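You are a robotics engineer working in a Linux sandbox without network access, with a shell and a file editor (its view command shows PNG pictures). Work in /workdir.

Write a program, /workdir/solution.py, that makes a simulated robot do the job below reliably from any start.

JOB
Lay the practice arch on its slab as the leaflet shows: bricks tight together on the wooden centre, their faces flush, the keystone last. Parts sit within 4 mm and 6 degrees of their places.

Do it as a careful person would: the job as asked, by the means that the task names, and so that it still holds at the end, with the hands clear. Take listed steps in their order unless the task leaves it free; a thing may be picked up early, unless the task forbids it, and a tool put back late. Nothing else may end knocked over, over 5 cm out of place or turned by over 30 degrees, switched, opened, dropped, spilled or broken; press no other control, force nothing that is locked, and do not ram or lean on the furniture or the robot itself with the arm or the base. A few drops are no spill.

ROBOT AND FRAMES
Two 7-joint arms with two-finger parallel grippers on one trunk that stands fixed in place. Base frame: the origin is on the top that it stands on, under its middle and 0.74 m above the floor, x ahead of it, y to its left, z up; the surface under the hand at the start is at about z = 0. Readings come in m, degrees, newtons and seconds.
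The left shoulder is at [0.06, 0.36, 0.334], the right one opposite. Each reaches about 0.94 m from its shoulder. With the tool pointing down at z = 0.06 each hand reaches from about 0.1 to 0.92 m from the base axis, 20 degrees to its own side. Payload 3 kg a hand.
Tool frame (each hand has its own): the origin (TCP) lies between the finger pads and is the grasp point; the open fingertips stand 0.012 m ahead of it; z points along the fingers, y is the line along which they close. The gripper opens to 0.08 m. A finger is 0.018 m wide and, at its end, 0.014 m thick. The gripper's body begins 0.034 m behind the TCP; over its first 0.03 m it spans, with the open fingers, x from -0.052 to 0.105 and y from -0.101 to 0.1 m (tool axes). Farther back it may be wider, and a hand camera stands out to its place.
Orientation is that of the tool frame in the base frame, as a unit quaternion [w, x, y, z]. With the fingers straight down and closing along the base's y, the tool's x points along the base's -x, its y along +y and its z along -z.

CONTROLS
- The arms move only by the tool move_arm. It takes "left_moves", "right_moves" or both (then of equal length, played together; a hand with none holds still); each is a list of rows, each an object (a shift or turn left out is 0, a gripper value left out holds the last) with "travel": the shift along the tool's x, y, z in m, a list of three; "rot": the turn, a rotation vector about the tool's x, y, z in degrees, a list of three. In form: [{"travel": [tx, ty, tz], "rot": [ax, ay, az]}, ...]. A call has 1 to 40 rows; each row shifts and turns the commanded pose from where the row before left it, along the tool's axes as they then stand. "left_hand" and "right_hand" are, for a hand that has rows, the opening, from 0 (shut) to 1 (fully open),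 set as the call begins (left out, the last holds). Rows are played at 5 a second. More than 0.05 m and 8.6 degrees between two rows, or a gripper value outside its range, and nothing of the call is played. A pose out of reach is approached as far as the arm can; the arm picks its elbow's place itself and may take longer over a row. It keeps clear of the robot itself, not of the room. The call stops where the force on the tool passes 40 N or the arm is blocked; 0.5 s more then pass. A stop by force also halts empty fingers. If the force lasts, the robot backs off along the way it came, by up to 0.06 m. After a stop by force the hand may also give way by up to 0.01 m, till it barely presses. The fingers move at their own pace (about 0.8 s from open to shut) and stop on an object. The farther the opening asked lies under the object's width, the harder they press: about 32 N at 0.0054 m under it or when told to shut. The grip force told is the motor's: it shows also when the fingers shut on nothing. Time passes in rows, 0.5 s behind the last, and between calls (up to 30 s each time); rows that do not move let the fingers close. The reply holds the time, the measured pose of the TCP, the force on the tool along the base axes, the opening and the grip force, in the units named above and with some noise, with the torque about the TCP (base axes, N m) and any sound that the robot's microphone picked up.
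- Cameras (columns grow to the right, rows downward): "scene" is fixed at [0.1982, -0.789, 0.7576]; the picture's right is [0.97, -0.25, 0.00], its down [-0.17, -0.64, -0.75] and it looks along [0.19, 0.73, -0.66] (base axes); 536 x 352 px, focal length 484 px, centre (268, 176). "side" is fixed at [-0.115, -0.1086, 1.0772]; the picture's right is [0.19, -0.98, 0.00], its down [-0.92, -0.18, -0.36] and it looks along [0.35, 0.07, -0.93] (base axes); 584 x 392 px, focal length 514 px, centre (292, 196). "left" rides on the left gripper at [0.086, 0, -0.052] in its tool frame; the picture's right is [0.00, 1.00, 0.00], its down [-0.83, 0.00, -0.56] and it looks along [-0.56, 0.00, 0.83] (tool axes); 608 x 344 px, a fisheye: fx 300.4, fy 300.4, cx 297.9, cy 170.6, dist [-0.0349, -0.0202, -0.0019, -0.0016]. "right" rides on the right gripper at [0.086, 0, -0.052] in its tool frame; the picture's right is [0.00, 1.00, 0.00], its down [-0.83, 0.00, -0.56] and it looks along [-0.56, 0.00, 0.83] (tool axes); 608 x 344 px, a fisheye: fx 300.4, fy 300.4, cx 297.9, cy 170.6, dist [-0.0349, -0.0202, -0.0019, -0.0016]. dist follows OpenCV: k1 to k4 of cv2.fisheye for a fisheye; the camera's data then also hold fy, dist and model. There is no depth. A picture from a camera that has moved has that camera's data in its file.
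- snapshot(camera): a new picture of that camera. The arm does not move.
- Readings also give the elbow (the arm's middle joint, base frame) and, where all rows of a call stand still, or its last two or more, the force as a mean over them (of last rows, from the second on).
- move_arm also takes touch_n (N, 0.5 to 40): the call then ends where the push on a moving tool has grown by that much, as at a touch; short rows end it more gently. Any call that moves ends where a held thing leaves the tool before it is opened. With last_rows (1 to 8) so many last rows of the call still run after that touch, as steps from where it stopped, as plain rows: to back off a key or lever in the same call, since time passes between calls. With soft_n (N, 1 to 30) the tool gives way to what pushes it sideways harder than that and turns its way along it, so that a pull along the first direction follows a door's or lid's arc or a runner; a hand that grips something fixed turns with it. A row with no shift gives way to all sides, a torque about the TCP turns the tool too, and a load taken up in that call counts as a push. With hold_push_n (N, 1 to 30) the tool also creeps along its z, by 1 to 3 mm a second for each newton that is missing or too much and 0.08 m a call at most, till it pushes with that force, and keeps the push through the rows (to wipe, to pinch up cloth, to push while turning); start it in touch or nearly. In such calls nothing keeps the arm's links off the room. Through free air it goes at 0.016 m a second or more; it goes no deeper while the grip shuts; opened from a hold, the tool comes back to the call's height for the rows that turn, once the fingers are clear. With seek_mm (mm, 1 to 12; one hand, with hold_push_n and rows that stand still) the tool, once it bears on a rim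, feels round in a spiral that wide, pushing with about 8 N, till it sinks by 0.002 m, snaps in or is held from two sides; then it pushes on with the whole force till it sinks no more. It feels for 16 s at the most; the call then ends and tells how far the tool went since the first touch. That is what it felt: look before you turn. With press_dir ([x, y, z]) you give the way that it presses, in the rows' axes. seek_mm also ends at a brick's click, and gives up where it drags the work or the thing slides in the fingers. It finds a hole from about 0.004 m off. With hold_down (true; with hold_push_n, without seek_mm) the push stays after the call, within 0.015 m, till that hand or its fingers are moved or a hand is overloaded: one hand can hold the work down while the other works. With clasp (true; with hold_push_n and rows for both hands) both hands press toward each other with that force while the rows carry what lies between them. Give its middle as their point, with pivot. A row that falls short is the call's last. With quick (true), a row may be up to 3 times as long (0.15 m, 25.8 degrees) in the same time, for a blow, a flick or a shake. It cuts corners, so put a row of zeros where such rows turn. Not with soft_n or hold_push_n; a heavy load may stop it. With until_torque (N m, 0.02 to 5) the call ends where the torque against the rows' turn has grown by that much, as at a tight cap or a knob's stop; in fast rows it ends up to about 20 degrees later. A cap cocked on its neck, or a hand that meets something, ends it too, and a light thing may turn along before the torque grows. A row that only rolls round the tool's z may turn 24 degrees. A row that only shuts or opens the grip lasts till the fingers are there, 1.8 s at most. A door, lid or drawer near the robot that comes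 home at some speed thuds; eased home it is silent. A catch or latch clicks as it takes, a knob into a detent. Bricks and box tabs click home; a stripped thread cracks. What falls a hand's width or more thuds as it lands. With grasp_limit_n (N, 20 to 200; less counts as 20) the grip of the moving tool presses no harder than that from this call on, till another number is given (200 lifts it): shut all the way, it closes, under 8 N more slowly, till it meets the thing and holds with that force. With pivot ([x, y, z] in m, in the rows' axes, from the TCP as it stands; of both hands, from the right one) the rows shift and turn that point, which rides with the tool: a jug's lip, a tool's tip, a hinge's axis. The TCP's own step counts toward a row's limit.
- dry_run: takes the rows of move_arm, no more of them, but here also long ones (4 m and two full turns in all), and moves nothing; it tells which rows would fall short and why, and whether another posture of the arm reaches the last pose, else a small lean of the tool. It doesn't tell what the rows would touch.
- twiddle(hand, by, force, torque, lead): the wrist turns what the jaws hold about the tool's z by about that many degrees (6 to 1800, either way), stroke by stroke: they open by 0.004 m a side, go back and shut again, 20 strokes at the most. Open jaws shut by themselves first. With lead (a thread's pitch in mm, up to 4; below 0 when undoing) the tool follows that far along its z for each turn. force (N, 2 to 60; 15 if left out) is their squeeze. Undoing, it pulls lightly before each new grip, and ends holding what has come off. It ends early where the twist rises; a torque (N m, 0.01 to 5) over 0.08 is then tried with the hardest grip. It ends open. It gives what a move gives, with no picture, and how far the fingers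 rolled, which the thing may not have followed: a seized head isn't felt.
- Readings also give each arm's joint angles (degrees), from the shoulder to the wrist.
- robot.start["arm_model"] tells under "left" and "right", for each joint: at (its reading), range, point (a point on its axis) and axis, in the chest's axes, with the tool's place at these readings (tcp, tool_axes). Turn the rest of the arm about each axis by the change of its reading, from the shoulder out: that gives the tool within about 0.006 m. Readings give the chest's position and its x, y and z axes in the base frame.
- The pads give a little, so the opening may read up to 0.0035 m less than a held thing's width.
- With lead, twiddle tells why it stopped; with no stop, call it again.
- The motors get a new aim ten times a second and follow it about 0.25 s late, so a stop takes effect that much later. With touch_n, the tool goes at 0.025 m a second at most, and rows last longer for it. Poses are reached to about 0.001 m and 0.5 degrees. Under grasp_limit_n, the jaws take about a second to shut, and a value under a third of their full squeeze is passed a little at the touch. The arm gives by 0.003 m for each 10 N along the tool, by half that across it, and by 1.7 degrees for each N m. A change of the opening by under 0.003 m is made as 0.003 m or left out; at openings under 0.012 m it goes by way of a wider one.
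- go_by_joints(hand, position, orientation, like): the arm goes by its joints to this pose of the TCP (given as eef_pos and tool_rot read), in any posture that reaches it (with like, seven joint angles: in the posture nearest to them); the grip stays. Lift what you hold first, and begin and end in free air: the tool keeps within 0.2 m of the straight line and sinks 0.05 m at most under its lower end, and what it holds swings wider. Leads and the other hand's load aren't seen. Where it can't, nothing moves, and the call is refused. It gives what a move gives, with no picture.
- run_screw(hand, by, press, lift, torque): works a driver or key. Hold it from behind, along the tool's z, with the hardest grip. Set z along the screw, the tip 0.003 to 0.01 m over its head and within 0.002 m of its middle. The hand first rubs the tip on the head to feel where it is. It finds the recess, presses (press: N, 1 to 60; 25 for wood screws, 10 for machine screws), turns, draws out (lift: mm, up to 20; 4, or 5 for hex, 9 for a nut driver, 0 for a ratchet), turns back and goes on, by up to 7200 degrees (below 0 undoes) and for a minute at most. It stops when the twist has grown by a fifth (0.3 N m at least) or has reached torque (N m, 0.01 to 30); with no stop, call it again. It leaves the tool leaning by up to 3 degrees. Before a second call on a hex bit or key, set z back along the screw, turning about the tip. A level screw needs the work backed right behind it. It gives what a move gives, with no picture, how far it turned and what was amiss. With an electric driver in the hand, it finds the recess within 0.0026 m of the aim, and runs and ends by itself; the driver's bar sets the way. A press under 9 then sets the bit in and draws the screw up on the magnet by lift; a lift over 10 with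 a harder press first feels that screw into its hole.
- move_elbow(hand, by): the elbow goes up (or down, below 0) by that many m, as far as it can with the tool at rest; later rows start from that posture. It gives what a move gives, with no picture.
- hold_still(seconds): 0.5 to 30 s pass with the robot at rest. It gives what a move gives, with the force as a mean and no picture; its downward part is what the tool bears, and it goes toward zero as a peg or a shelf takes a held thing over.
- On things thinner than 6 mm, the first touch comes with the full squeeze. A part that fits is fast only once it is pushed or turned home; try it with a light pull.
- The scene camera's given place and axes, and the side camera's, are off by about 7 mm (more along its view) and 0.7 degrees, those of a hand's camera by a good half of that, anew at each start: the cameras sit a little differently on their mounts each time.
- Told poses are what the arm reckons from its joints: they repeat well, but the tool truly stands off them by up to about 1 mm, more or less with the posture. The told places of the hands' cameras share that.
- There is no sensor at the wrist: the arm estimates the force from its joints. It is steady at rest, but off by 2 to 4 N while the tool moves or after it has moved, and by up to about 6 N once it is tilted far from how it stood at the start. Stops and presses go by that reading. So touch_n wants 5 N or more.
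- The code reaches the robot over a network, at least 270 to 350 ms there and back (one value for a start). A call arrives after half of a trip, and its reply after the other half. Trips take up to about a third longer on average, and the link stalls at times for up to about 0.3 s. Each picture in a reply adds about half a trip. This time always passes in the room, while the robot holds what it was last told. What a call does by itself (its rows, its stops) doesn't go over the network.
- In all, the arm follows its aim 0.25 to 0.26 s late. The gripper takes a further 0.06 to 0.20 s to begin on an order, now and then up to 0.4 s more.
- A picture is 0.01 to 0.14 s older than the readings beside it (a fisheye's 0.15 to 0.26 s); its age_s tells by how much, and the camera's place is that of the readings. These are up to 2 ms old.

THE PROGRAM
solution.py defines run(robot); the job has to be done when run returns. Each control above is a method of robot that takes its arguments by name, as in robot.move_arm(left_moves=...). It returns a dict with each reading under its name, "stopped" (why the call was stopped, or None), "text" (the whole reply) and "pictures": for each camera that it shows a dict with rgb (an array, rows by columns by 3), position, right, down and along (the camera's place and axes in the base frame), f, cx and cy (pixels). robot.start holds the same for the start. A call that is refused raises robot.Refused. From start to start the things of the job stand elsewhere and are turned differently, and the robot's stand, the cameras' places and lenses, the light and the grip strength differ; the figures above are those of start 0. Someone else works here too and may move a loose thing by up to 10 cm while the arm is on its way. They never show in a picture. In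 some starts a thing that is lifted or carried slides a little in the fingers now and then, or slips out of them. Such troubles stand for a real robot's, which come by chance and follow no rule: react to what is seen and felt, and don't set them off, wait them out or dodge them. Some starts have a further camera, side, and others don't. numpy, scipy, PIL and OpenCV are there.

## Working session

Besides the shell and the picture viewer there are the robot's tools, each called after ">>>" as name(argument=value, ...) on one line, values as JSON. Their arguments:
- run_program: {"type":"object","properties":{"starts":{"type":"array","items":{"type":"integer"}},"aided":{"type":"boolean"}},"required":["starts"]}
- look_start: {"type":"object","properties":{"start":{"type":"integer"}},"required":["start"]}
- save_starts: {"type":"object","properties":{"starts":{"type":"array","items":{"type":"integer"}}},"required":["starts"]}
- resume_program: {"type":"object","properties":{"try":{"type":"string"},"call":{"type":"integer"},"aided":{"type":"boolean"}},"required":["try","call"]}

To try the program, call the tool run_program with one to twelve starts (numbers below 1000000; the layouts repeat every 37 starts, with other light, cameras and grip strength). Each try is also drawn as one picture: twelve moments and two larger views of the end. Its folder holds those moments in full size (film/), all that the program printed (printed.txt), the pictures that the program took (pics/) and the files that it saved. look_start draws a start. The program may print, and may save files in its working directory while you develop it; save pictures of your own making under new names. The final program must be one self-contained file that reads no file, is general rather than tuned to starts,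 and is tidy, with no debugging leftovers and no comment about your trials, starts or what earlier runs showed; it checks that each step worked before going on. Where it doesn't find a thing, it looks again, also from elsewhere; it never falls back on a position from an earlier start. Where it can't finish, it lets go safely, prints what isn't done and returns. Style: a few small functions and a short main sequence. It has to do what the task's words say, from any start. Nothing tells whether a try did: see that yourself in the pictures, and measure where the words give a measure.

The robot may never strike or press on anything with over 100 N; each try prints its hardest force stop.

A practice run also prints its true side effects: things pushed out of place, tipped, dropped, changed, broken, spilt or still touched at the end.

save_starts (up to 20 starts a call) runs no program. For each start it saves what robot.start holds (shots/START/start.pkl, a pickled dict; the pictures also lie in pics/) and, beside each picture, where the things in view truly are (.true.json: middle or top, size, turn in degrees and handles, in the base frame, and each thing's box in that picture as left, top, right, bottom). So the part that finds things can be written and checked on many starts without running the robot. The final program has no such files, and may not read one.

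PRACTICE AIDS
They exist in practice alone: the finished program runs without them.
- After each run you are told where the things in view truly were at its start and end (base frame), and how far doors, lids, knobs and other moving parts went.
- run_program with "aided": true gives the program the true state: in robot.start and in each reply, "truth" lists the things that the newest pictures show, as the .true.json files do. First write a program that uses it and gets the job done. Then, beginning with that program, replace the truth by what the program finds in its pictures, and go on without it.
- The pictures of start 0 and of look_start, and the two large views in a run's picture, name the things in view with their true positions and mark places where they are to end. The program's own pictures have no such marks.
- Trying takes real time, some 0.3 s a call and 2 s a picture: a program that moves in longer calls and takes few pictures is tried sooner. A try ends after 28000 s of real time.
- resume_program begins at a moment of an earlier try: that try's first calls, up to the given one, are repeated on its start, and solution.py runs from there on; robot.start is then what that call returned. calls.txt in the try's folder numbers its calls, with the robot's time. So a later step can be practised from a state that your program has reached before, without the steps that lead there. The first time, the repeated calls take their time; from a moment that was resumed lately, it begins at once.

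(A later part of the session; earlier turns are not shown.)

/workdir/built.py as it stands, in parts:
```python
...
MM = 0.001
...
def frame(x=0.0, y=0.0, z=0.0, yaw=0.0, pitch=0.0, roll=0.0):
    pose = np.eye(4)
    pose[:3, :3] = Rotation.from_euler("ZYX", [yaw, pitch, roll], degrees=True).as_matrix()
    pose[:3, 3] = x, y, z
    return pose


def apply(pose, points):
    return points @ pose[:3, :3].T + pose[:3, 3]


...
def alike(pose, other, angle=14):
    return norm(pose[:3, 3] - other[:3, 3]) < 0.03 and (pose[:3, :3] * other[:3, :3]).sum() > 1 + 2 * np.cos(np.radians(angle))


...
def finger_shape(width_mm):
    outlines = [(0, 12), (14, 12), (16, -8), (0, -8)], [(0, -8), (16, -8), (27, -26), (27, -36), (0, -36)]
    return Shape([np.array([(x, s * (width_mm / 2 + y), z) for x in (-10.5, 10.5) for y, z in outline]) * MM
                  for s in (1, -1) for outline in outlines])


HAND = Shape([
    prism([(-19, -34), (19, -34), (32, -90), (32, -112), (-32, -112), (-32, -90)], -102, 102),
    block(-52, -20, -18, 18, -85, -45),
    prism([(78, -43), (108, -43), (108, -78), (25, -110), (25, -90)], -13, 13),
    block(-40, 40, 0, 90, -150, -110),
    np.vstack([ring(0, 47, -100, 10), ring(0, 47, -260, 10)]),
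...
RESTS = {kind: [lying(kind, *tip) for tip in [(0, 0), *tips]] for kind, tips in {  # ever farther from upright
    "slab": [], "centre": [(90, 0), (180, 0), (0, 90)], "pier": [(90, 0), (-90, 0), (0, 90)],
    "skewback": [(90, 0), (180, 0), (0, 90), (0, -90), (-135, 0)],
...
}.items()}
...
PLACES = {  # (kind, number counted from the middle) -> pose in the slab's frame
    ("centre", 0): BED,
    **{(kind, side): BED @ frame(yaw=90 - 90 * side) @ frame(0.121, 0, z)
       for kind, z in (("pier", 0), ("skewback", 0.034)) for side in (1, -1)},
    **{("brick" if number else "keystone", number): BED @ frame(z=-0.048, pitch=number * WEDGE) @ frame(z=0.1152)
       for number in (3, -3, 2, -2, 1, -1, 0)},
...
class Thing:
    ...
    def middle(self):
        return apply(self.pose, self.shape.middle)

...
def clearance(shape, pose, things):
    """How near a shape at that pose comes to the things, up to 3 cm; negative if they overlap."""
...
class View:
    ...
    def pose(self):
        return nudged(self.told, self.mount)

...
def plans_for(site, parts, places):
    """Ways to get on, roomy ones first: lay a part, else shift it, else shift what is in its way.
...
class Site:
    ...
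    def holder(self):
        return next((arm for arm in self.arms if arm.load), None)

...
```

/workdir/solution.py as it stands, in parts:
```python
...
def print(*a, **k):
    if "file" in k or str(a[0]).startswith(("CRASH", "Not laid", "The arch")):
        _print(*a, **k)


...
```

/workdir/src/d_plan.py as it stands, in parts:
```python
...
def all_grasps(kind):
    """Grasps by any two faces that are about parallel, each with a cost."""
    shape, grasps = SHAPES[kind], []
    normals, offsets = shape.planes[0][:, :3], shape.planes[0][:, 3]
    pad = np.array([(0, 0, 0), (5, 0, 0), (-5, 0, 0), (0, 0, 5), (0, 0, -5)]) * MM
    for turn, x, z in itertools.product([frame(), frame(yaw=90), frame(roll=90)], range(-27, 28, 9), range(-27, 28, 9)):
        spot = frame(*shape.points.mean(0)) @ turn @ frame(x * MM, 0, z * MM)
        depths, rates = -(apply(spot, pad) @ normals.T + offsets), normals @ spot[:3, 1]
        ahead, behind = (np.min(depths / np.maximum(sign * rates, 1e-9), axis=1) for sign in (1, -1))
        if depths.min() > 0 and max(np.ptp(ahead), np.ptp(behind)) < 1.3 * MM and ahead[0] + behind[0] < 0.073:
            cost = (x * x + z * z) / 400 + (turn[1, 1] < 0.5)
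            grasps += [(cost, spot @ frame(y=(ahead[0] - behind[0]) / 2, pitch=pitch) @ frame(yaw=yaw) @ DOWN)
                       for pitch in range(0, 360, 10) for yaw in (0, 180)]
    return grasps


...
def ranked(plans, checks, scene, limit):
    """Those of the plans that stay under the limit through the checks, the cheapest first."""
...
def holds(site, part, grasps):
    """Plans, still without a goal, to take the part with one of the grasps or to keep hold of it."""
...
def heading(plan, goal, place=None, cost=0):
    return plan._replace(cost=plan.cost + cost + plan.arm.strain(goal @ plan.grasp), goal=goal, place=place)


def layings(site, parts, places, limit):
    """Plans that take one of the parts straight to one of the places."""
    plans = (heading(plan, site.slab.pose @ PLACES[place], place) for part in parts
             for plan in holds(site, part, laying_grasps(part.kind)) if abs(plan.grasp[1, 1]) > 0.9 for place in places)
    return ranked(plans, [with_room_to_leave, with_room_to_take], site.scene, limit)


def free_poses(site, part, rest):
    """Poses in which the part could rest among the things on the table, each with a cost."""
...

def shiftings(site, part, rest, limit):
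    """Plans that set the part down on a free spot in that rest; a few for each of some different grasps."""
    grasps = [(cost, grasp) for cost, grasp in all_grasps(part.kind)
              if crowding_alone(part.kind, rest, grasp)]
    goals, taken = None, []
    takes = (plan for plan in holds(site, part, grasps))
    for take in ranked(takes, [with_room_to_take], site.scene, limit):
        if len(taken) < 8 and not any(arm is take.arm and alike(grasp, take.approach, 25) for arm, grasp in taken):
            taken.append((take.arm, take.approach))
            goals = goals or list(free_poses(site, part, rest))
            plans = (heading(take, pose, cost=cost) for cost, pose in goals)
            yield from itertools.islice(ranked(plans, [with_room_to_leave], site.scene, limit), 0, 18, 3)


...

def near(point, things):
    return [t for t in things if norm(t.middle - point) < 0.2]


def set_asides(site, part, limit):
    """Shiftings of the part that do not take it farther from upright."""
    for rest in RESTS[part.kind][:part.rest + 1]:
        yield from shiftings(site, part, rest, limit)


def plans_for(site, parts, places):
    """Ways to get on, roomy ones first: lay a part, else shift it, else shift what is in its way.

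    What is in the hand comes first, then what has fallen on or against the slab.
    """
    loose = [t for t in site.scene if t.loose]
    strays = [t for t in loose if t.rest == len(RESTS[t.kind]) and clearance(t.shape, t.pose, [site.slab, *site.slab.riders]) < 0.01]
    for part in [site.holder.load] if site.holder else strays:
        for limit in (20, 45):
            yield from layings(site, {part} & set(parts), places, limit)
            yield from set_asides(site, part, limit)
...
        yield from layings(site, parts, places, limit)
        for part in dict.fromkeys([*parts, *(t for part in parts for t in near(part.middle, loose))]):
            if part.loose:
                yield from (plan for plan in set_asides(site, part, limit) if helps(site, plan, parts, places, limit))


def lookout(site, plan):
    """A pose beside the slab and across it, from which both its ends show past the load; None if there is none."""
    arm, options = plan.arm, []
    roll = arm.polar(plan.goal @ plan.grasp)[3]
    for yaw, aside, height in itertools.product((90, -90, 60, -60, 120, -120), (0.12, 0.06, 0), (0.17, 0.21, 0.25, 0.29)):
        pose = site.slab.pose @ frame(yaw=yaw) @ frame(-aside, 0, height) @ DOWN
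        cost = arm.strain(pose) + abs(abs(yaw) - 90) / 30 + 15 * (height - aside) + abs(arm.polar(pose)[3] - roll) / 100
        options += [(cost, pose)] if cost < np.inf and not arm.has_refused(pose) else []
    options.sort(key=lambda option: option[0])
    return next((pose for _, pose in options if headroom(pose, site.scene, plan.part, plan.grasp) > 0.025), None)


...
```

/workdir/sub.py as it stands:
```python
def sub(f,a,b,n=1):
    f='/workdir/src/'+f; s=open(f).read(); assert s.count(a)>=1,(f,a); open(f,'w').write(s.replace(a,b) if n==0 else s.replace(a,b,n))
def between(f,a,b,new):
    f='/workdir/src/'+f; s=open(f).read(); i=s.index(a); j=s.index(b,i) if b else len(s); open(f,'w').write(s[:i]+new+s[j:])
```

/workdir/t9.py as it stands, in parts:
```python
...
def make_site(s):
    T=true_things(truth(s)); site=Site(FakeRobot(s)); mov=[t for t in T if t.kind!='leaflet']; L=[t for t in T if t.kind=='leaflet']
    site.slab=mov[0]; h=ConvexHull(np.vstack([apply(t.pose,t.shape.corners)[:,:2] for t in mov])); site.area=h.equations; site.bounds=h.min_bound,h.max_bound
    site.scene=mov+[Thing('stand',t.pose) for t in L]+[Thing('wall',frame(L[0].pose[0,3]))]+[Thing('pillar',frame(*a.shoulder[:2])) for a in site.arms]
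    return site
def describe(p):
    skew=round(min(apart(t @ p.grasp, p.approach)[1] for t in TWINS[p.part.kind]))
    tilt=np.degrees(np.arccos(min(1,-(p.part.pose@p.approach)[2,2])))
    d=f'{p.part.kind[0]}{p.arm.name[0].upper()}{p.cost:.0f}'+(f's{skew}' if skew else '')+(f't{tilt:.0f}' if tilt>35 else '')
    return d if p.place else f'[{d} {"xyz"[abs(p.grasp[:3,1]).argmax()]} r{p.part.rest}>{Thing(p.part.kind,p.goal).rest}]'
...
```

```bash
cd /workdir && cat > t15.py <<'P'
from t9 import *
import built
_c,_memo=built.crowding,{}
def memo(part,pose,grasp,place,scene):
    mid=pose[:3,3]
    k=(part.kind,pose.tobytes(),grasp.tobytes(),place,b''.join(t.pose.tobytes() for t in scene if t is not part))
    k=hash(k)
    if k not in _memo: _memo[k]=_c(part,pose,grasp,place,scene)
    return _memo[k]
built.crowding=memo
def case(seed):
    rng=np.random.default_rng(seed); s=seed%37; site=make_site(s); order=list(PLACES); k=rng.integers(12)
    for place in order[:k+1]:
        c=[t for t in site.scene if t.kind==place[0] and not t.place]
        if not c: c=[Thing(place[0],frame(.3,0))]; site.scene+=c
        part=c[rng.integers(len(c))]
        if place!=order[k]: part.pose,part.place=site.slab.pose@PLACES[place],place; site.slab.riders.append(part)
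    others=[t for t in site.scene if t is not part]; origin=part.middle
    while True:
        u=max(0,rng.uniform(-.5,1)); xy=(origin*(1-u)+u*site.slab.middle)[:2]+rng.normal(0,.04,2)
        R=RESTS[part.kind]; part.pose=frame(*xy,0,rng.uniform(0,360))@R[rng.integers(1,len(R))]
        if clearance(part.shape,part.pose,others)>0.0005: break
    return s,k,site,part,order[k]
if __name__=='__main__':
  for seed in map(int,sys.argv[1:]):
    s,k,site,part,place=case(seed); t0=time.time(); out=[]; xy=part.middle[:2]; _memo.clear()
    while not part.place and len(out)<8:
        p=next(plans_for(site,[part],[place]),None)
        if p is None: out.append(f'**FAIL r{part.rest} slab {inv(site.slab.pose)[:2]@np.r_[part.middle,1]}'); break
        out.append(describe(p)); p.part.pose,p.part.place=p.goal,p.place
    print(seed,s,k,xy,f'{time.time()-t0:.0f}s',*out,flush=True)
P
export OMP_NUM_THREADS=1; (timeout 560 python t15.py $(seq 0 2 200) > v/o1.txt 2>&1 &) ; timeout 560 python t15.py $(seq 1 2 200) > v/o2.txt 2>&1; cat v/o1.txt v/o2.txt | wc -l; sort -n v/o1.txt v/o2.txt | head -70
```

```text
194
0 0 10 [ 0.03 -0.24] 9s [bL19t47 y r1>1] [bR10 y r1>0] bL3
1 1 5 [ 0.07 -0.12] 0s bL16t43
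2 2 10 [ 0.42 -0.29] 1s [bR5 x r2>0] bR0
3 3 9 [ 0.21 -0.73] 4s [bR12t40 y r3>1] bR19
4 4 8 [ 0.45 -0.04] 3s [bL13s15 y r1>0] bL0
5 5 8 [ 0.18 -0.12] 6s [bR5 y r1>1] bL10
6 6 5 [0.43 0.29] 2s [bL15t40 y r3>1] bL12
7 7 11 [ 0.41 -0.22] 1s kR9t43
8 8 8 [ 0.6  -0.37] 0s bR8t43
9 9 5 [0.27 0.17] 5s [bL11s8t60 x r3>2] [bR5 x r2>0] bR1
10 10 9 [ 0.24 -0.08] 6s [bL3 y r1>1] [bR15t53 y r1>0] bR2
11 11 1 [0.46 0.18] 2s [pL11 y r2>0] pR7
12 12 7 [0.25 0.09] 10s [bR1 y r3>3] [bR11 x r3>2] [bL9 x r2>0] bR4
13 13 10 [0.39 0.34] 8s [bL12t40 y r3>1] [bR15 y r1>0] bR3
14 14 1 [ 0.39 -0.5 ] 1s [pR12 y r1>0] pR6
15 15 11 [ 0.45 -0.17] 1s [kR8 x r2>0] kR1
16 16 6 [ 0.43 -0.33] 0s bR6t43
17 17 8 [ 0.21 -0.27] 7s [bR13t50 x r2>2] [bL16 x r2>0] bR3
18 18 10 [ 0.29 -0.34] 4s [bL17 x r2>2] [bL16 x r2>0] bR2
19 19 7 [0.12 0.13] 3s [bR17s15 y r1>0] bR7
20 20 10 [ 0.37 -0.57] 3s [bR15t40 y r3>1] [bR10 y r1>0] bR0
21 21 3 [0.14 0.17] 4s [sR7 y r5>2] [sR15 y r2>1] [sL15t60 y r1>0] sR1
22 22 9 [0.06 0.13] 1s [bR11 y r1>0] bL3
23 23 0 [ 0.18 -0.54] 2s [cR10 y r2>1] cR15t58
24 24 4 [0.52 0.28] 3s [sL13 z r4>1] [sL14 y r1>0] sL0
25 25 6 [ 0.28 -0.03] 7s [bL2 y r1>1] bR11
26 26 10 [ 0.14 -0.2 ] 2s [bL6 x r2>2] [bR8 x r2>0] bR0
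27 27 0 [ 0.48 -0.31] 16s [cR14 y r1>1] cR12t58
28 28 7 [ 0.2  -0.13] 2s [bL19s8 y r1>0] bL0
29 29 11 [0.45 0.07] 4s [kL13 x r2>0] kL0
30 30 1 [0.41 0.23] 1s [pL18 y r1>0] pL11
31 31 6 [ 0.39 -0.32] 6s [bR15t40 y r3>1] bR9
32 32 10 [0.15 0.01] 1s [bR18t50 x r2>0] bR2
33 33 10 [ 0.23 -0.03] 2s [bL8 x r2>0] bL0
34 34 0 [0.5  0.01] 0s cL11t58
35 35 1 [0.12 0.14] 2s [pL20 y r1>0] pR16
36 36 4 [ 0.43 -0.12] 12s [sL12s15 z r4>4] [sR15 z r4>1] [sL12 y r1>0] sL3
37 0 1 [ 0.47 -0.25] 13s [pR2 z r3>3] [pR15 z r3>1] [pL11 y r1>0] pL8
38 1 2 [ 0.6 -0.3] 8s [pR5 z r1>1] [pL14 y r1>0] pL8
39 2 11 [ 0.47 -0.15] 9s [kR17s8t41 y r3>1] [kR19s15 y r1>0] kR0
40 3 6 [ 0.1 -0.2] 2s [bR10t60 x r3>2] [bL5 x r2>0] bL1
41 4 7 [0.27 0.01] 3s [bR17t40 y r3>1] [bR12 y r1>0] bR8
42 5 1 [ 0.47 -0.26] 1s [pR17 y r2>0] pR16s15
43 6 6 [ 0.47 -0.33] 1s [bR5 x r2>0] bR1
44 7 8 [0.2  0.04] 3s [bR15 x r3>2] [bL19s8 x r2>0] bR2
45 8 11 [ 0.2  -0.14] 4s [kL11t40 y r3>1] [kR18 y r1>0] kR0
46 9 6 [ 0.14 -0.24] 10s [bL20s8t41 x r3>3] [bR8 x r3>2] [bL12 x r2>0] bL5
47 10 1 [ 0.05 -0.11] 2s [pR17t60 y r1>0] pR11s15
48 11 1 [0.41 0.22] 4s [pL8 z r3>1] [pR19s8 y r1>0] pR6
49 12 0 [ 0.46 -0.13] 3s [cL11t40 y r1>0] cR0
50 13 9 [ 0.09 -0.14] 1s [bL19t53 y r1>0] bL3
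51 14 4 [ 0.22 -0.08] 5s [sL12 y r2>1] [sR16 y r1>0] sR7s8
52 15 11 [ 0.48 -0.14] 8s [kL1 y r1>1] [kL12 y r1>0] kR5
53 16 9 [ 0.43 -0.18] 4s [bR12t40 y r3>1] [bL19s15 y r1>0] bL2
54 17 3 [0.28 0.31] 29s [sR17s8 z r3>3] [sL2 z r3>3] [sL2 z r3>3] [sL2 z r3>3] [sL2 z r3>3] [sL2 z r3>3] [sL2 z r3>3] [sL2 z r3>3]
55 18 11 [ 0.33 -0.33] 7s [kR3 y r1>1] kL15t43
56 19 4 [ 0.51 -0.18] 11s [sR12s15 y r1>1] [sL17s15 y r1>0] sL0
57 20 0 [ 0.44 -0.14] 0s cL13t50
58 21 6 [ 0.24 -0.17] 0s bR8
59 22 9 [0.16 0.14] 3s [bR10 x r3>2] [bL12 x r2>0] bL0
60 23 2 [ 0.17 -0.89] 4s [pR8 z r3>1] [pR11 y r1>0] pR8
61 24 5 [ 0.15 -0.05] 6s [bL4 z r2>2] [bL8 x r2>0] bL8s15
62 25 5 [ 0.42 -0.56] 1s [bR12t40 y r3>1] bR15
63 26 5 [ 0.23 -0.36] 0s bL16t43
64 27 6 [ 0.28 -0.34] 25s [bL25s15 z r2>2] [bL9 x r2>0] bL4
65 28 2 [ 0.53 -0.28] 1s [pR11 y r2>0] pR9
66 29 11 [0.44 0.12] 5s [kR17s15 y r1>0] kL0
67 30 9 [0.22 0.1 ] 1s [bR16s15 y r1>0] bR1
68 31 5 [ 0.45 -0.06] 22s [bL2 x r3>3] [bR13 x r3>2] [bR5 x r2>0] bR2
69 32 0 [ 0.48 -0.  ] 0s cL11t58
```

```bash
cd /workdir && sort -n v/o1.txt v/o2.txt | awk '/FAIL|rror/ || gsub(/\[[a-z]/,"&")>3' | cut -c1-200
```

```text
54 17 3 [0.28 0.31] 29s [sR17s8 z r3>3] [sL2 z r3>3] [sL2 z r3>3] [sL2 z r3>3] [sL2 z r3>3] [sL2 z r3>3] [sL2 z r3>3] [sL2 z r3>3]
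80 6 10 [0.51 0.16] 4s **FAIL r1 slab [-0.16  0.17]
88 14 6 [ 0.21 -0.3 ] 55s **FAIL r1 slab [ 0.25 -0.16]
118 7 4 [0.07 0.21] 25s [sR22t55 y r5>5] [sR2 y r5>2] [sR13 y r2>1] [sR13 y r1>0] sR0
140 29 7 [0.11 0.26] 0s **FAIL r3 slab [-0.43 -0.2 ]
149 1 3 [ 0.49 -0.3 ] 25s [sR0 y r2>2] [sR0 y r2>2] [sR0 y r2>2] [sR0 y r2>2] [sR0 y r2>2] [sR0 y r2>2] [sR0 y r2>2] [sR0 y r2>2]
154 6 3 [ 0.21 -0.21] 29s [sL11 z r4>4] [sL1 z r4>4] [sL1 z r4>4] [sL1 z r4>4] [sL1 z r4>4] [sL1 z r4>4] [sL1 z r4>4] [sL1 z r4>4]
175 27 8 [ 0.25 -0.35] 36s **FAIL r1 slab [ 0.05 -0.11]
184 36 4 [ 0.45 -0.12] 16s [sL1 y r2>2] [sL0 y r2>2] [sL0 y r2>2] [sL0 y r2>2] [sL0 y r2>2] [sL0 y r2>2] [sL0 y r2>2] [sL0 y r2>2]
```

```bash
cd /workdir && python - <<'P'
from sub import *
f='d_plan.py'
sub(f,"[(0, 0, 0), (5, 0, 0), (-5, 0, 0), (0, 0, 5), (0, 0, -5)]","[(0, 0, 0), (4, 0, 0), (-4, 0, 0), (0, 0, 4), (0, 0, -4)]")
sub(f,"range(-27, 28, 9), range(-27, 28, 9)","range(-24, 25, 8), range(-24, 25, 8)")
between(f,'def shiftings(site','def near(point','''def shiftings(site, part, rests, limit):
    """Plans that set the part down on a free spot in one of the rests; a few for each of some different grasps."""
    for rest in rests:
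        grasps = [(cost, grasp) for cost, grasp in all_grasps(part.kind) if (rest @ grasp)[2, 2] < -0.42 and over_table(rest @ grasp) > 0]
        goals, taken = None, []
        for take in ranked(holds(site, part, grasps), [with_room_to_take], site.scene, limit):
            if not any(arm is take.arm and alike(grasp, take.approach, 25) for arm, grasp in taken):
                goals = goals or list(free_poses(site, part, rest))
                plans = (heading(take, pose, cost=cost) for cost, pose in goals)
                yield from itertools.islice(ranked(plans, [with_room_to_leave], site.scene, limit), 0, 18, 3)
                taken.append((take.arm, take.approach))
            if len(taken) == 6:
                break


def over_table(tool):
    return min(apply(tool, shape.corners)[:, 2].min() for shape in (HAND, finger_shape(54))) - 1.5 * MM


def rightings(site, part, limit):
    return shiftings(site, part, RESTS[part.kind][:part.rest], limit)


def helps(site, shifting, parts, places, limit):
    """Whether one of the parts could be laid after that shifting, or the shifted one be righted."""
    part, before = shifting.part, shifting.part.pose
    freed = [part] if part in parts else near(part.middle, parts)
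    part.pose = shifting.goal
    found = any(layings(site, freed, places, limit)) or part in parts and any(rightings(site, part, limit))
    part.pose = before
    return found


''')
between(f,'def set_asides(site','def lookout(','''def plans_for(site, parts, places):
    """Ways to get on, roomy ones first: lay a part, else right or shift it, else shift what is in its way.

    What is in the hand comes first, then what has fallen on or against the slab.
    """
    loose = [t for t in site.scene if t.loose]
    strays = [t for t in loose if t.rest == len(RESTS[t.kind]) and clearance(t.shape, t.pose, [site.slab, *site.slab.riders]) < 0.01]
    for part, limit in itertools.product([site.holder.load] if site.holder else strays, (20, 45)):
        yield from layings(site, {part} & set(parts), places, limit)
        yield from rightings(site, part, limit)
    for limit in () if site.holder else (20, 45):
        yield from layings(site, parts, places, limit)
        for part in parts:
            yield from (plan for plan in rightings(site, part, limit) if helps(site, plan, parts, places, limit))
        for part in parts:
            yield from rightings(site, part, limit)
        for part in dict.fromkeys(t for t in parts + [t for part in parts for t in near(part.middle, loose)] if t.loose):
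            plans = shiftings(site, part, RESTS[part.kind][part.rest:part.rest + 1], limit)
            yield from (plan for plan in plans if helps(site, plan, parts, places, limit))


''')
P
export OMP_NUM_THREADS=1; (timeout 560 python t15.py 54 80 88 149 154 > v/o1.txt 2>&1 &) ; timeout 560 python t15.py 175 184 118 140 36 37 > v/o2.txt 2>&1; sleep 60; cat v/o1.txt v/o2.txt
```

```text
54 17 3 [0.28 0.31] 21s [sR11 z r3>3] [sL14 z r3>1] [sL14s8 y r1>1] [sL12 y r1>0] sL8
80 6 10 [0.51 0.16] 4s [bL1 z r1>1] [bL5 y r1>0] bL0
88 14 6 [ 0.21 -0.3 ] 50s [bL30s15 z r1>1] [bL16 y r1>0] bR1
149 1 3 [ 0.49 -0.3 ] 6s [sR0 y r2>2] [sR8 y r2>1] [sR17 y r1>0] sR6s15
154 6 3 [ 0.21 -0.21] 18s [sL8 z r4>4] [sL19 z r4>1] [sR13t50 z r1>1] [sL19t60 y r1>0] sL1
175 27 8 [ 0.25 -0.35] 36s [bL21 z r1>1] [bL16s15 y r1>0] bR0
184 36 4 [ 0.45 -0.12] 11s [sL1 y r2>2] [sR18 y r2>1] [sR7t40 y r1>1] [sR18 y r1>0] sL2
118 7 4 [0.07 0.21] 15s [sR38s15t39 z r5>4] [sR3 z r4>4] [sR15 z r4>1] [sR15 y r1>0] sR0
140 29 7 [0.11 0.26] 4s [bR28t60 x r3>2] [bR12t60 z r2>1] bL9t43
36 36 4 [ 0.43 -0.12] 13s [sR10s15 z r4>4] [sR14 z r4>1] [sL11 y r1>0] sL3
37 0 1 [ 0.47 -0.25] 12s [pR2 z r3>3] [pR17 z r3>1] [pL12 y r1>0] pL8
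```

```bash
cd /workdir && ls && wc -l src/* && cat build.sh && cat src/a_geometry.py
```

```text
base_explore.py
build.sh
built.py
dev.py
exp.txt
handfit.py
lay.py
lg.sh
meas.npy
meas.py
montage.py
pics
raw.sh
runs
shots
solution.py
src
src_v1
src_v2
start0
sub.py
survey_old.py
t1.py
t10.py
t11.py
t12.py
t13.py
t14.py
t15.py
t2.py
t3.py
t4.py
t5.py
t6.py
t7.py
t8.py
t9.py
truthlib.py
v
  241 src/a_geometry.py
  248 src/b_vision.py
  153 src/c_arm.py
  232 src/d_plan.py
  301 src/e_job.py
  125 src/zz_debug.txt
 1300 total
cd /workdir; cat src/[a-y]_*.py src/zz_debug.txt > solution.py; python -c "import ast;ast.parse(open('solution.py').read())" && wc -l solution.py
"""Lays the practice arch on its slab: centre, piers, skewbacks, bricks in pairs, keystone.

Things are modelled as convex solids and located by fitting their edges to pictures from the
hand cameras. Lengths are in metres, angles in degrees, poses are 4 x 4 matrices.
"""
import contextlib
import functools
import heapq
import itertools
import re
from collections import Counter, namedtuple

import cv2
import numpy as np
from numpy.linalg import inv, norm
from scipy.linalg import block_diag
from scipy.ndimage import maximum_filter
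from scipy.spatial import ConvexHull
from scipy.spatial.transform import Rotation

MM = 0.001


# ---------------------------------------------------------------- poses and shapes

def frame(x=0.0, y=0.0, z=0.0, yaw=0.0, pitch=0.0, roll=0.0):
    pose = np.eye(4)
    pose[:3, :3] = Rotation.from_euler("ZYX", [yaw, pitch, roll], degrees=True).as_matrix()
    pose[:3, 3] = x, y, z
    return pose


def apply(pose, points):
    return points @ pose[:3, :3].T + pose[:3, 3]


def nudged(pose, step):
    """The pose after a shift and a turn (radians), both along its own axes."""
    change = frame(*step[:3])
    change[:3, :3] = Rotation.from_rotvec(step[3:]).as_matrix()
    return pose @ change


def step_to(pose, other):
    """The step with which nudged() leads from one pose to the other."""
    change = inv(pose) @ other
    return np.r_[change[:3, 3], Rotation.from_matrix(change[:3, :3]).as_rotvec()]


def apart(pose, other):
    """Distance and angle between two poses."""
    step = step_to(pose, other)
    return norm(step[:3]), np.degrees(norm(step[3:]))


def alike(pose, other, angle=14):
    return norm(pose[:3, 3] - other[:3, 3]) < 0.03 and (pose[:3, :3] * other[:3, :3]).sum() > 1 + 2 * np.cos(np.radians(angle))


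def unit(vectors):
    return vectors / (norm(vectors, axis=-1, keepdims=True) + 1e-12)


def prism(outline, y0, y1):
    return np.array([(x, y, z) for y in (y0, y1) for x, z in outline]) * MM


def block(x0, x1, y0, y1, z0, z1):
    return prism([(x0, z0), (x1, z0), (x1, z1), (x0, z1)], y0, y1)


def ring(x, radius, z, count=16):
    angle = np.arange(count) * 2 * np.pi / count
    return np.c_[x + radius * np.cos(angle), radius * np.sin(angle), np.full(count, z)] * MM


class Shape:
    """Convex solids with points along their edges, each with its direction and two face normals."""

    def __init__(self, solids, rims=(), spacing=3 * MM):
        self.corners, self.planes, edges = np.vstack(solids), [], []
        for corners in solids:
            hull = ConvexHull(corners)
            self.planes.append(np.unique(hull.equations.round(7), axis=0))
            for i, k in np.ndindex(hull.neighbors.shape):
                j = hull.neighbors[i, k]
                first, second = hull.equations[[i, j], :3]
                if j > i and first @ second < 1 - 1e-6:
                    edges.append((*corners[np.delete(hull.simplices[i], k)], first, second))
        for rim, normal in rims:
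            edges += [(a, b, normal, normal) for a, b in zip(rim, np.roll(rim, 1, 0))]
        samples = []
        for a, b, first, second in edges:
            count = max(1, round(norm(b - a) / spacing))
            samples += [(a + (b - a) * (i + 0.5) / count, unit(b - a), first, second) for i in range(count)]
        self.points, self.along, self.first, self.second = np.array(samples).transpose(1, 0, 2)
        bend = (self.first * self.second).sum(1)
        self.rim = bend > 1 - 1e-9
        self.rounded = (bend > 0.9) & ~self.rim
        self.groove = (bend > 0.95) & ~self.rim  # shows only from close by
        self.probes = np.vstack([self.points, self.corners, *(corners.mean(0) for corners in solids)])
        self.middle = (self.corners.min(0) + self.corners.max(0)) / 2
        self.radius = norm(self.corners - self.middle, axis=1).max()

    def distance(self, points):
        """A lower bound of the distance to the nearest of the points; negative if one is inside."""
        points = points[norm(points - self.middle, axis=1) < self.radius + 0.03]
        return min((points @ p[:, :3].T + p[:, 3]).max(1).min(initial=0.03) for p in self.planes)

    def hides(self, points, eye):
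        hidden = np.zeros(len(points), bool)
        for planes in self.planes:
            rate = (eye - points) @ planes[:, :3].T + 1e-15
            reach = -(points @ planes[:, :3].T + planes[:, 3] + 0.4 * MM) / rate
            hidden |= np.where(rate < 0, reach, 0).max(1, initial=0) < np.where(rate > 0, reach, 1).min(1, initial=1)
        return hidden


def brick_shape(outline, hole=False):
    top = max(z for _, z in outline)
    rims = [(ring(19, 6, top), (0, 0, 1)), (ring(19, 6, 0), (0, 0, -1))] if hole else []
    return Shape([prism(outline, -22.85, 22.85)], rims)


def slab_shape():
    solids = [block(-171.8, 171.8, -54.6, 54.6, 0, 26.4)]
    for s in (1, -1):
        solids += [block(s * 161.2, s * 166.4, -19.5, 19.5, 26.4, 82.5), block(-59.8, 59.8, s * 26.6, s * 30.6, 26.4, 32.8),
                   np.vstack([ring(s * 140, 5.1, 26.4), ring(s * 140, 5.1, 85.3), ring(s * 140, 3.4, 89.2)])]
    return Shape(solids, spacing=4 * MM)


@functools.cache
def finger_shape(width_mm):
    outlines = [(0, 12), (14, 12), (16, -8), (0, -8)], [(0, -8), (16, -8), (27, -26), (27, -36), (0, -36)]
    return Shape([np.array([(x, s * (width_mm / 2 + y), z) for x in (-10.5, 10.5) for y, z in outline]) * MM
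                  for s in (1, -1) for outline in outlines])


HAND = Shape([
    prism([(-19, -34), (19, -34), (32, -90), (32, -112), (-32, -112), (-32, -90)], -102, 102),
    block(-52, -20, -18, 18, -85, -45),
    prism([(78, -43), (108, -43), (108, -78), (25, -110), (25, -90)], -13, 13),
    block(-40, 40, 0, 90, -150, -110),
    np.vstack([ring(0, 47, -100, 10), ring(0, 47, -260, 10)]),
], spacing=5 * MM)
CAMERA = frame(0.086, 0, -0.052, pitch=-34) @ frame(yaw=90)
DOWN = frame(pitch=180)

WEDGE = 90 / 7
CROWN = [(115.8 * np.sin(a), 115.8 * np.cos(a) - 48) for a in np.radians(WEDGE * np.arange(-2.5, 3))]
SHAPES = {
    "slab": slab_shape(),
    "leaflet": Shape([prism([(-96, 4), (53, 266), (54, 265), (-95, 3)], -210, 210)], spacing=8 * MM),
    "stand": Shape([prism([(-98, 0), (53, 267), (100, 0)], -211, 211)], spacing=8 * MM),
    "wall": Shape([block(110, 300, -1200, 1200, 0, 1000)], spacing=1),
    "pillar": Shape([np.vstack([ring(0, 72, 0, 12), ring(0, 72, 400, 12)])], spacing=0.04),
    "centre": brick_shape([(-80.15, 0), (80.15, 0), (-80.15, 35.1), (80.15, 35.1)] + CROWN),
    "pier": brick_shape([(-38.8, 0), (38.8, 0), (38.8, 34), (-38.8, 34)], hole=True),
    "skewback": brick_shape([(-38.6, 0), (38.6, 0), (38.6, 38.5), (0, 38.5)], hole=True),
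    "brick": brick_shape([(-12.8, 0), (12.8, 0), (19.05, 55), (-19.05, 55)]),
    "keystone": brick_shape([(-12.8, 0), (12.8, 0), (20.85, 71), (-20.85, 71)]),
}
TWINS = {  # the turns after which a thing looks the same
    **dict.fromkeys(("slab", "centre", "brick", "keystone"), [frame(), frame(yaw=180)]),
    "pier": [frame(), frame(z=0.034, roll=180)], "skewback": [frame()], "leaflet": [frame()],
}
PINNED, VOUSSOIRS = ("pier", "skewback"), ("brick", "keystone")
HUES = {  # log(red / green), log(green / blue)
    "slab": (0.04, 0.07), "leaflet": (0.04, 0.08), "centre": (0.28, 0.38), "pier": (0.2, 0.21),
    "skewback": (0.18, 0.33), "brick": (0.65, 0.32), "keystone": (0.04, 0.08),
}


def lying(kind, pitch, roll):
    """The pose of a part that is tipped that way and lies on the table over the origin."""
    pose = frame(pitch=pitch, roll=roll)
    corners = apply(pose, SHAPES[kind].corners)
    return frame(*-(corners.min(0) + corners.max(0))[:2] / 2, -corners[:, 2].min()) @ pose


RESTS = {kind: [lying(kind, *tip) for tip in [(0, 0), *tips]] for kind, tips in {  # ever farther from upright
    "slab": [], "centre": [(90, 0), (180, 0), (0, 90)], "pier": [(90, 0), (-90, 0), (0, 90)],
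    "skewback": [(90, 0), (180, 0), (0, 90), (0, -90), (-135, 0)],
    "brick": [(83.5, 0), (0, 90), (180, 0)], "keystone": [(83.5, 0), (0, 90), (180, 0)],
}.items()}
RESTS["leaflet"] = [np.eye(4)]

BED = frame(z=0.0268)
PLACES = {  # (kind, number counted from the middle) -> pose in the slab's frame
    ("centre", 0): BED,
    **{(kind, side): BED @ frame(yaw=90 - 90 * side) @ frame(0.121, 0, z)
       for kind, z in (("pier", 0), ("skewback", 0.034)) for side in (1, -1)},
    **{("brick" if number else "keystone", number): BED @ frame(z=-0.048, pitch=number * WEDGE) @ frame(z=0.1152)
       for number in (3, -3, 2, -2, 1, -1, 0)},
}
STEPS = [list(step) for _, step in itertools.groupby(PLACES, lambda place: (place[0], abs(place[1])))]


class Thing:
    def __init__(self, kind, pose):
        self.kind, self.shape, self.pose = kind, SHAPES[kind], pose
        self.riders = []  # what has been laid on it
        self.place, self.askew, self.lays = None, False, 0

    @property
    def middle(self):
        return apply(self.pose, self.shape.middle)

    @property
    def loose(self):
        return self.kind in ("centre", *PINNED, *VOUSSOIRS) and not self.place

    @property
    def rest(self):
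        """Which of its rests it has; one past the last if it does not lie flat on the table."""
        for number, rest in enumerate(RESTS[self.kind]):
            for pose in self.pose @ TWINS[self.kind]:
                if pose[2, :3] @ rest[2, :3] > 0.997 and abs(apply(pose, self.shape.corners)[:, 2].min()) < 4 * MM:
                    return number
        return len(RESTS[self.kind])

    def move_to(self, pose):
        for rider in self.riders:
            rider.pose = pose @ inv(self.pose) @ rider.pose
        self.pose = pose

    def off(self, pose):
        """How far its middle is from where it would be at that pose, and by what angle it is turned."""
        return norm(apply(pose, self.shape.middle) - self.middle), apart(pose, self.pose)[1]


def clearance(shape, pose, things):
    """How near a shape at that pose comes to the things, up to 3 cm; negative if they overlap."""
    gaps = [0.03]
    for thing in things:
        if norm(apply(pose, shape.middle) - thing.middle) < shape.radius + thing.shape.radius + 0.03:
            into = inv(thing.pose) @ pose
            gaps.append(thing.shape.distance(apply(into, shape.probes)))
            gaps.append(shape.distance(apply(inv(into), thing.shape.probes)))
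    return min(gaps)
```

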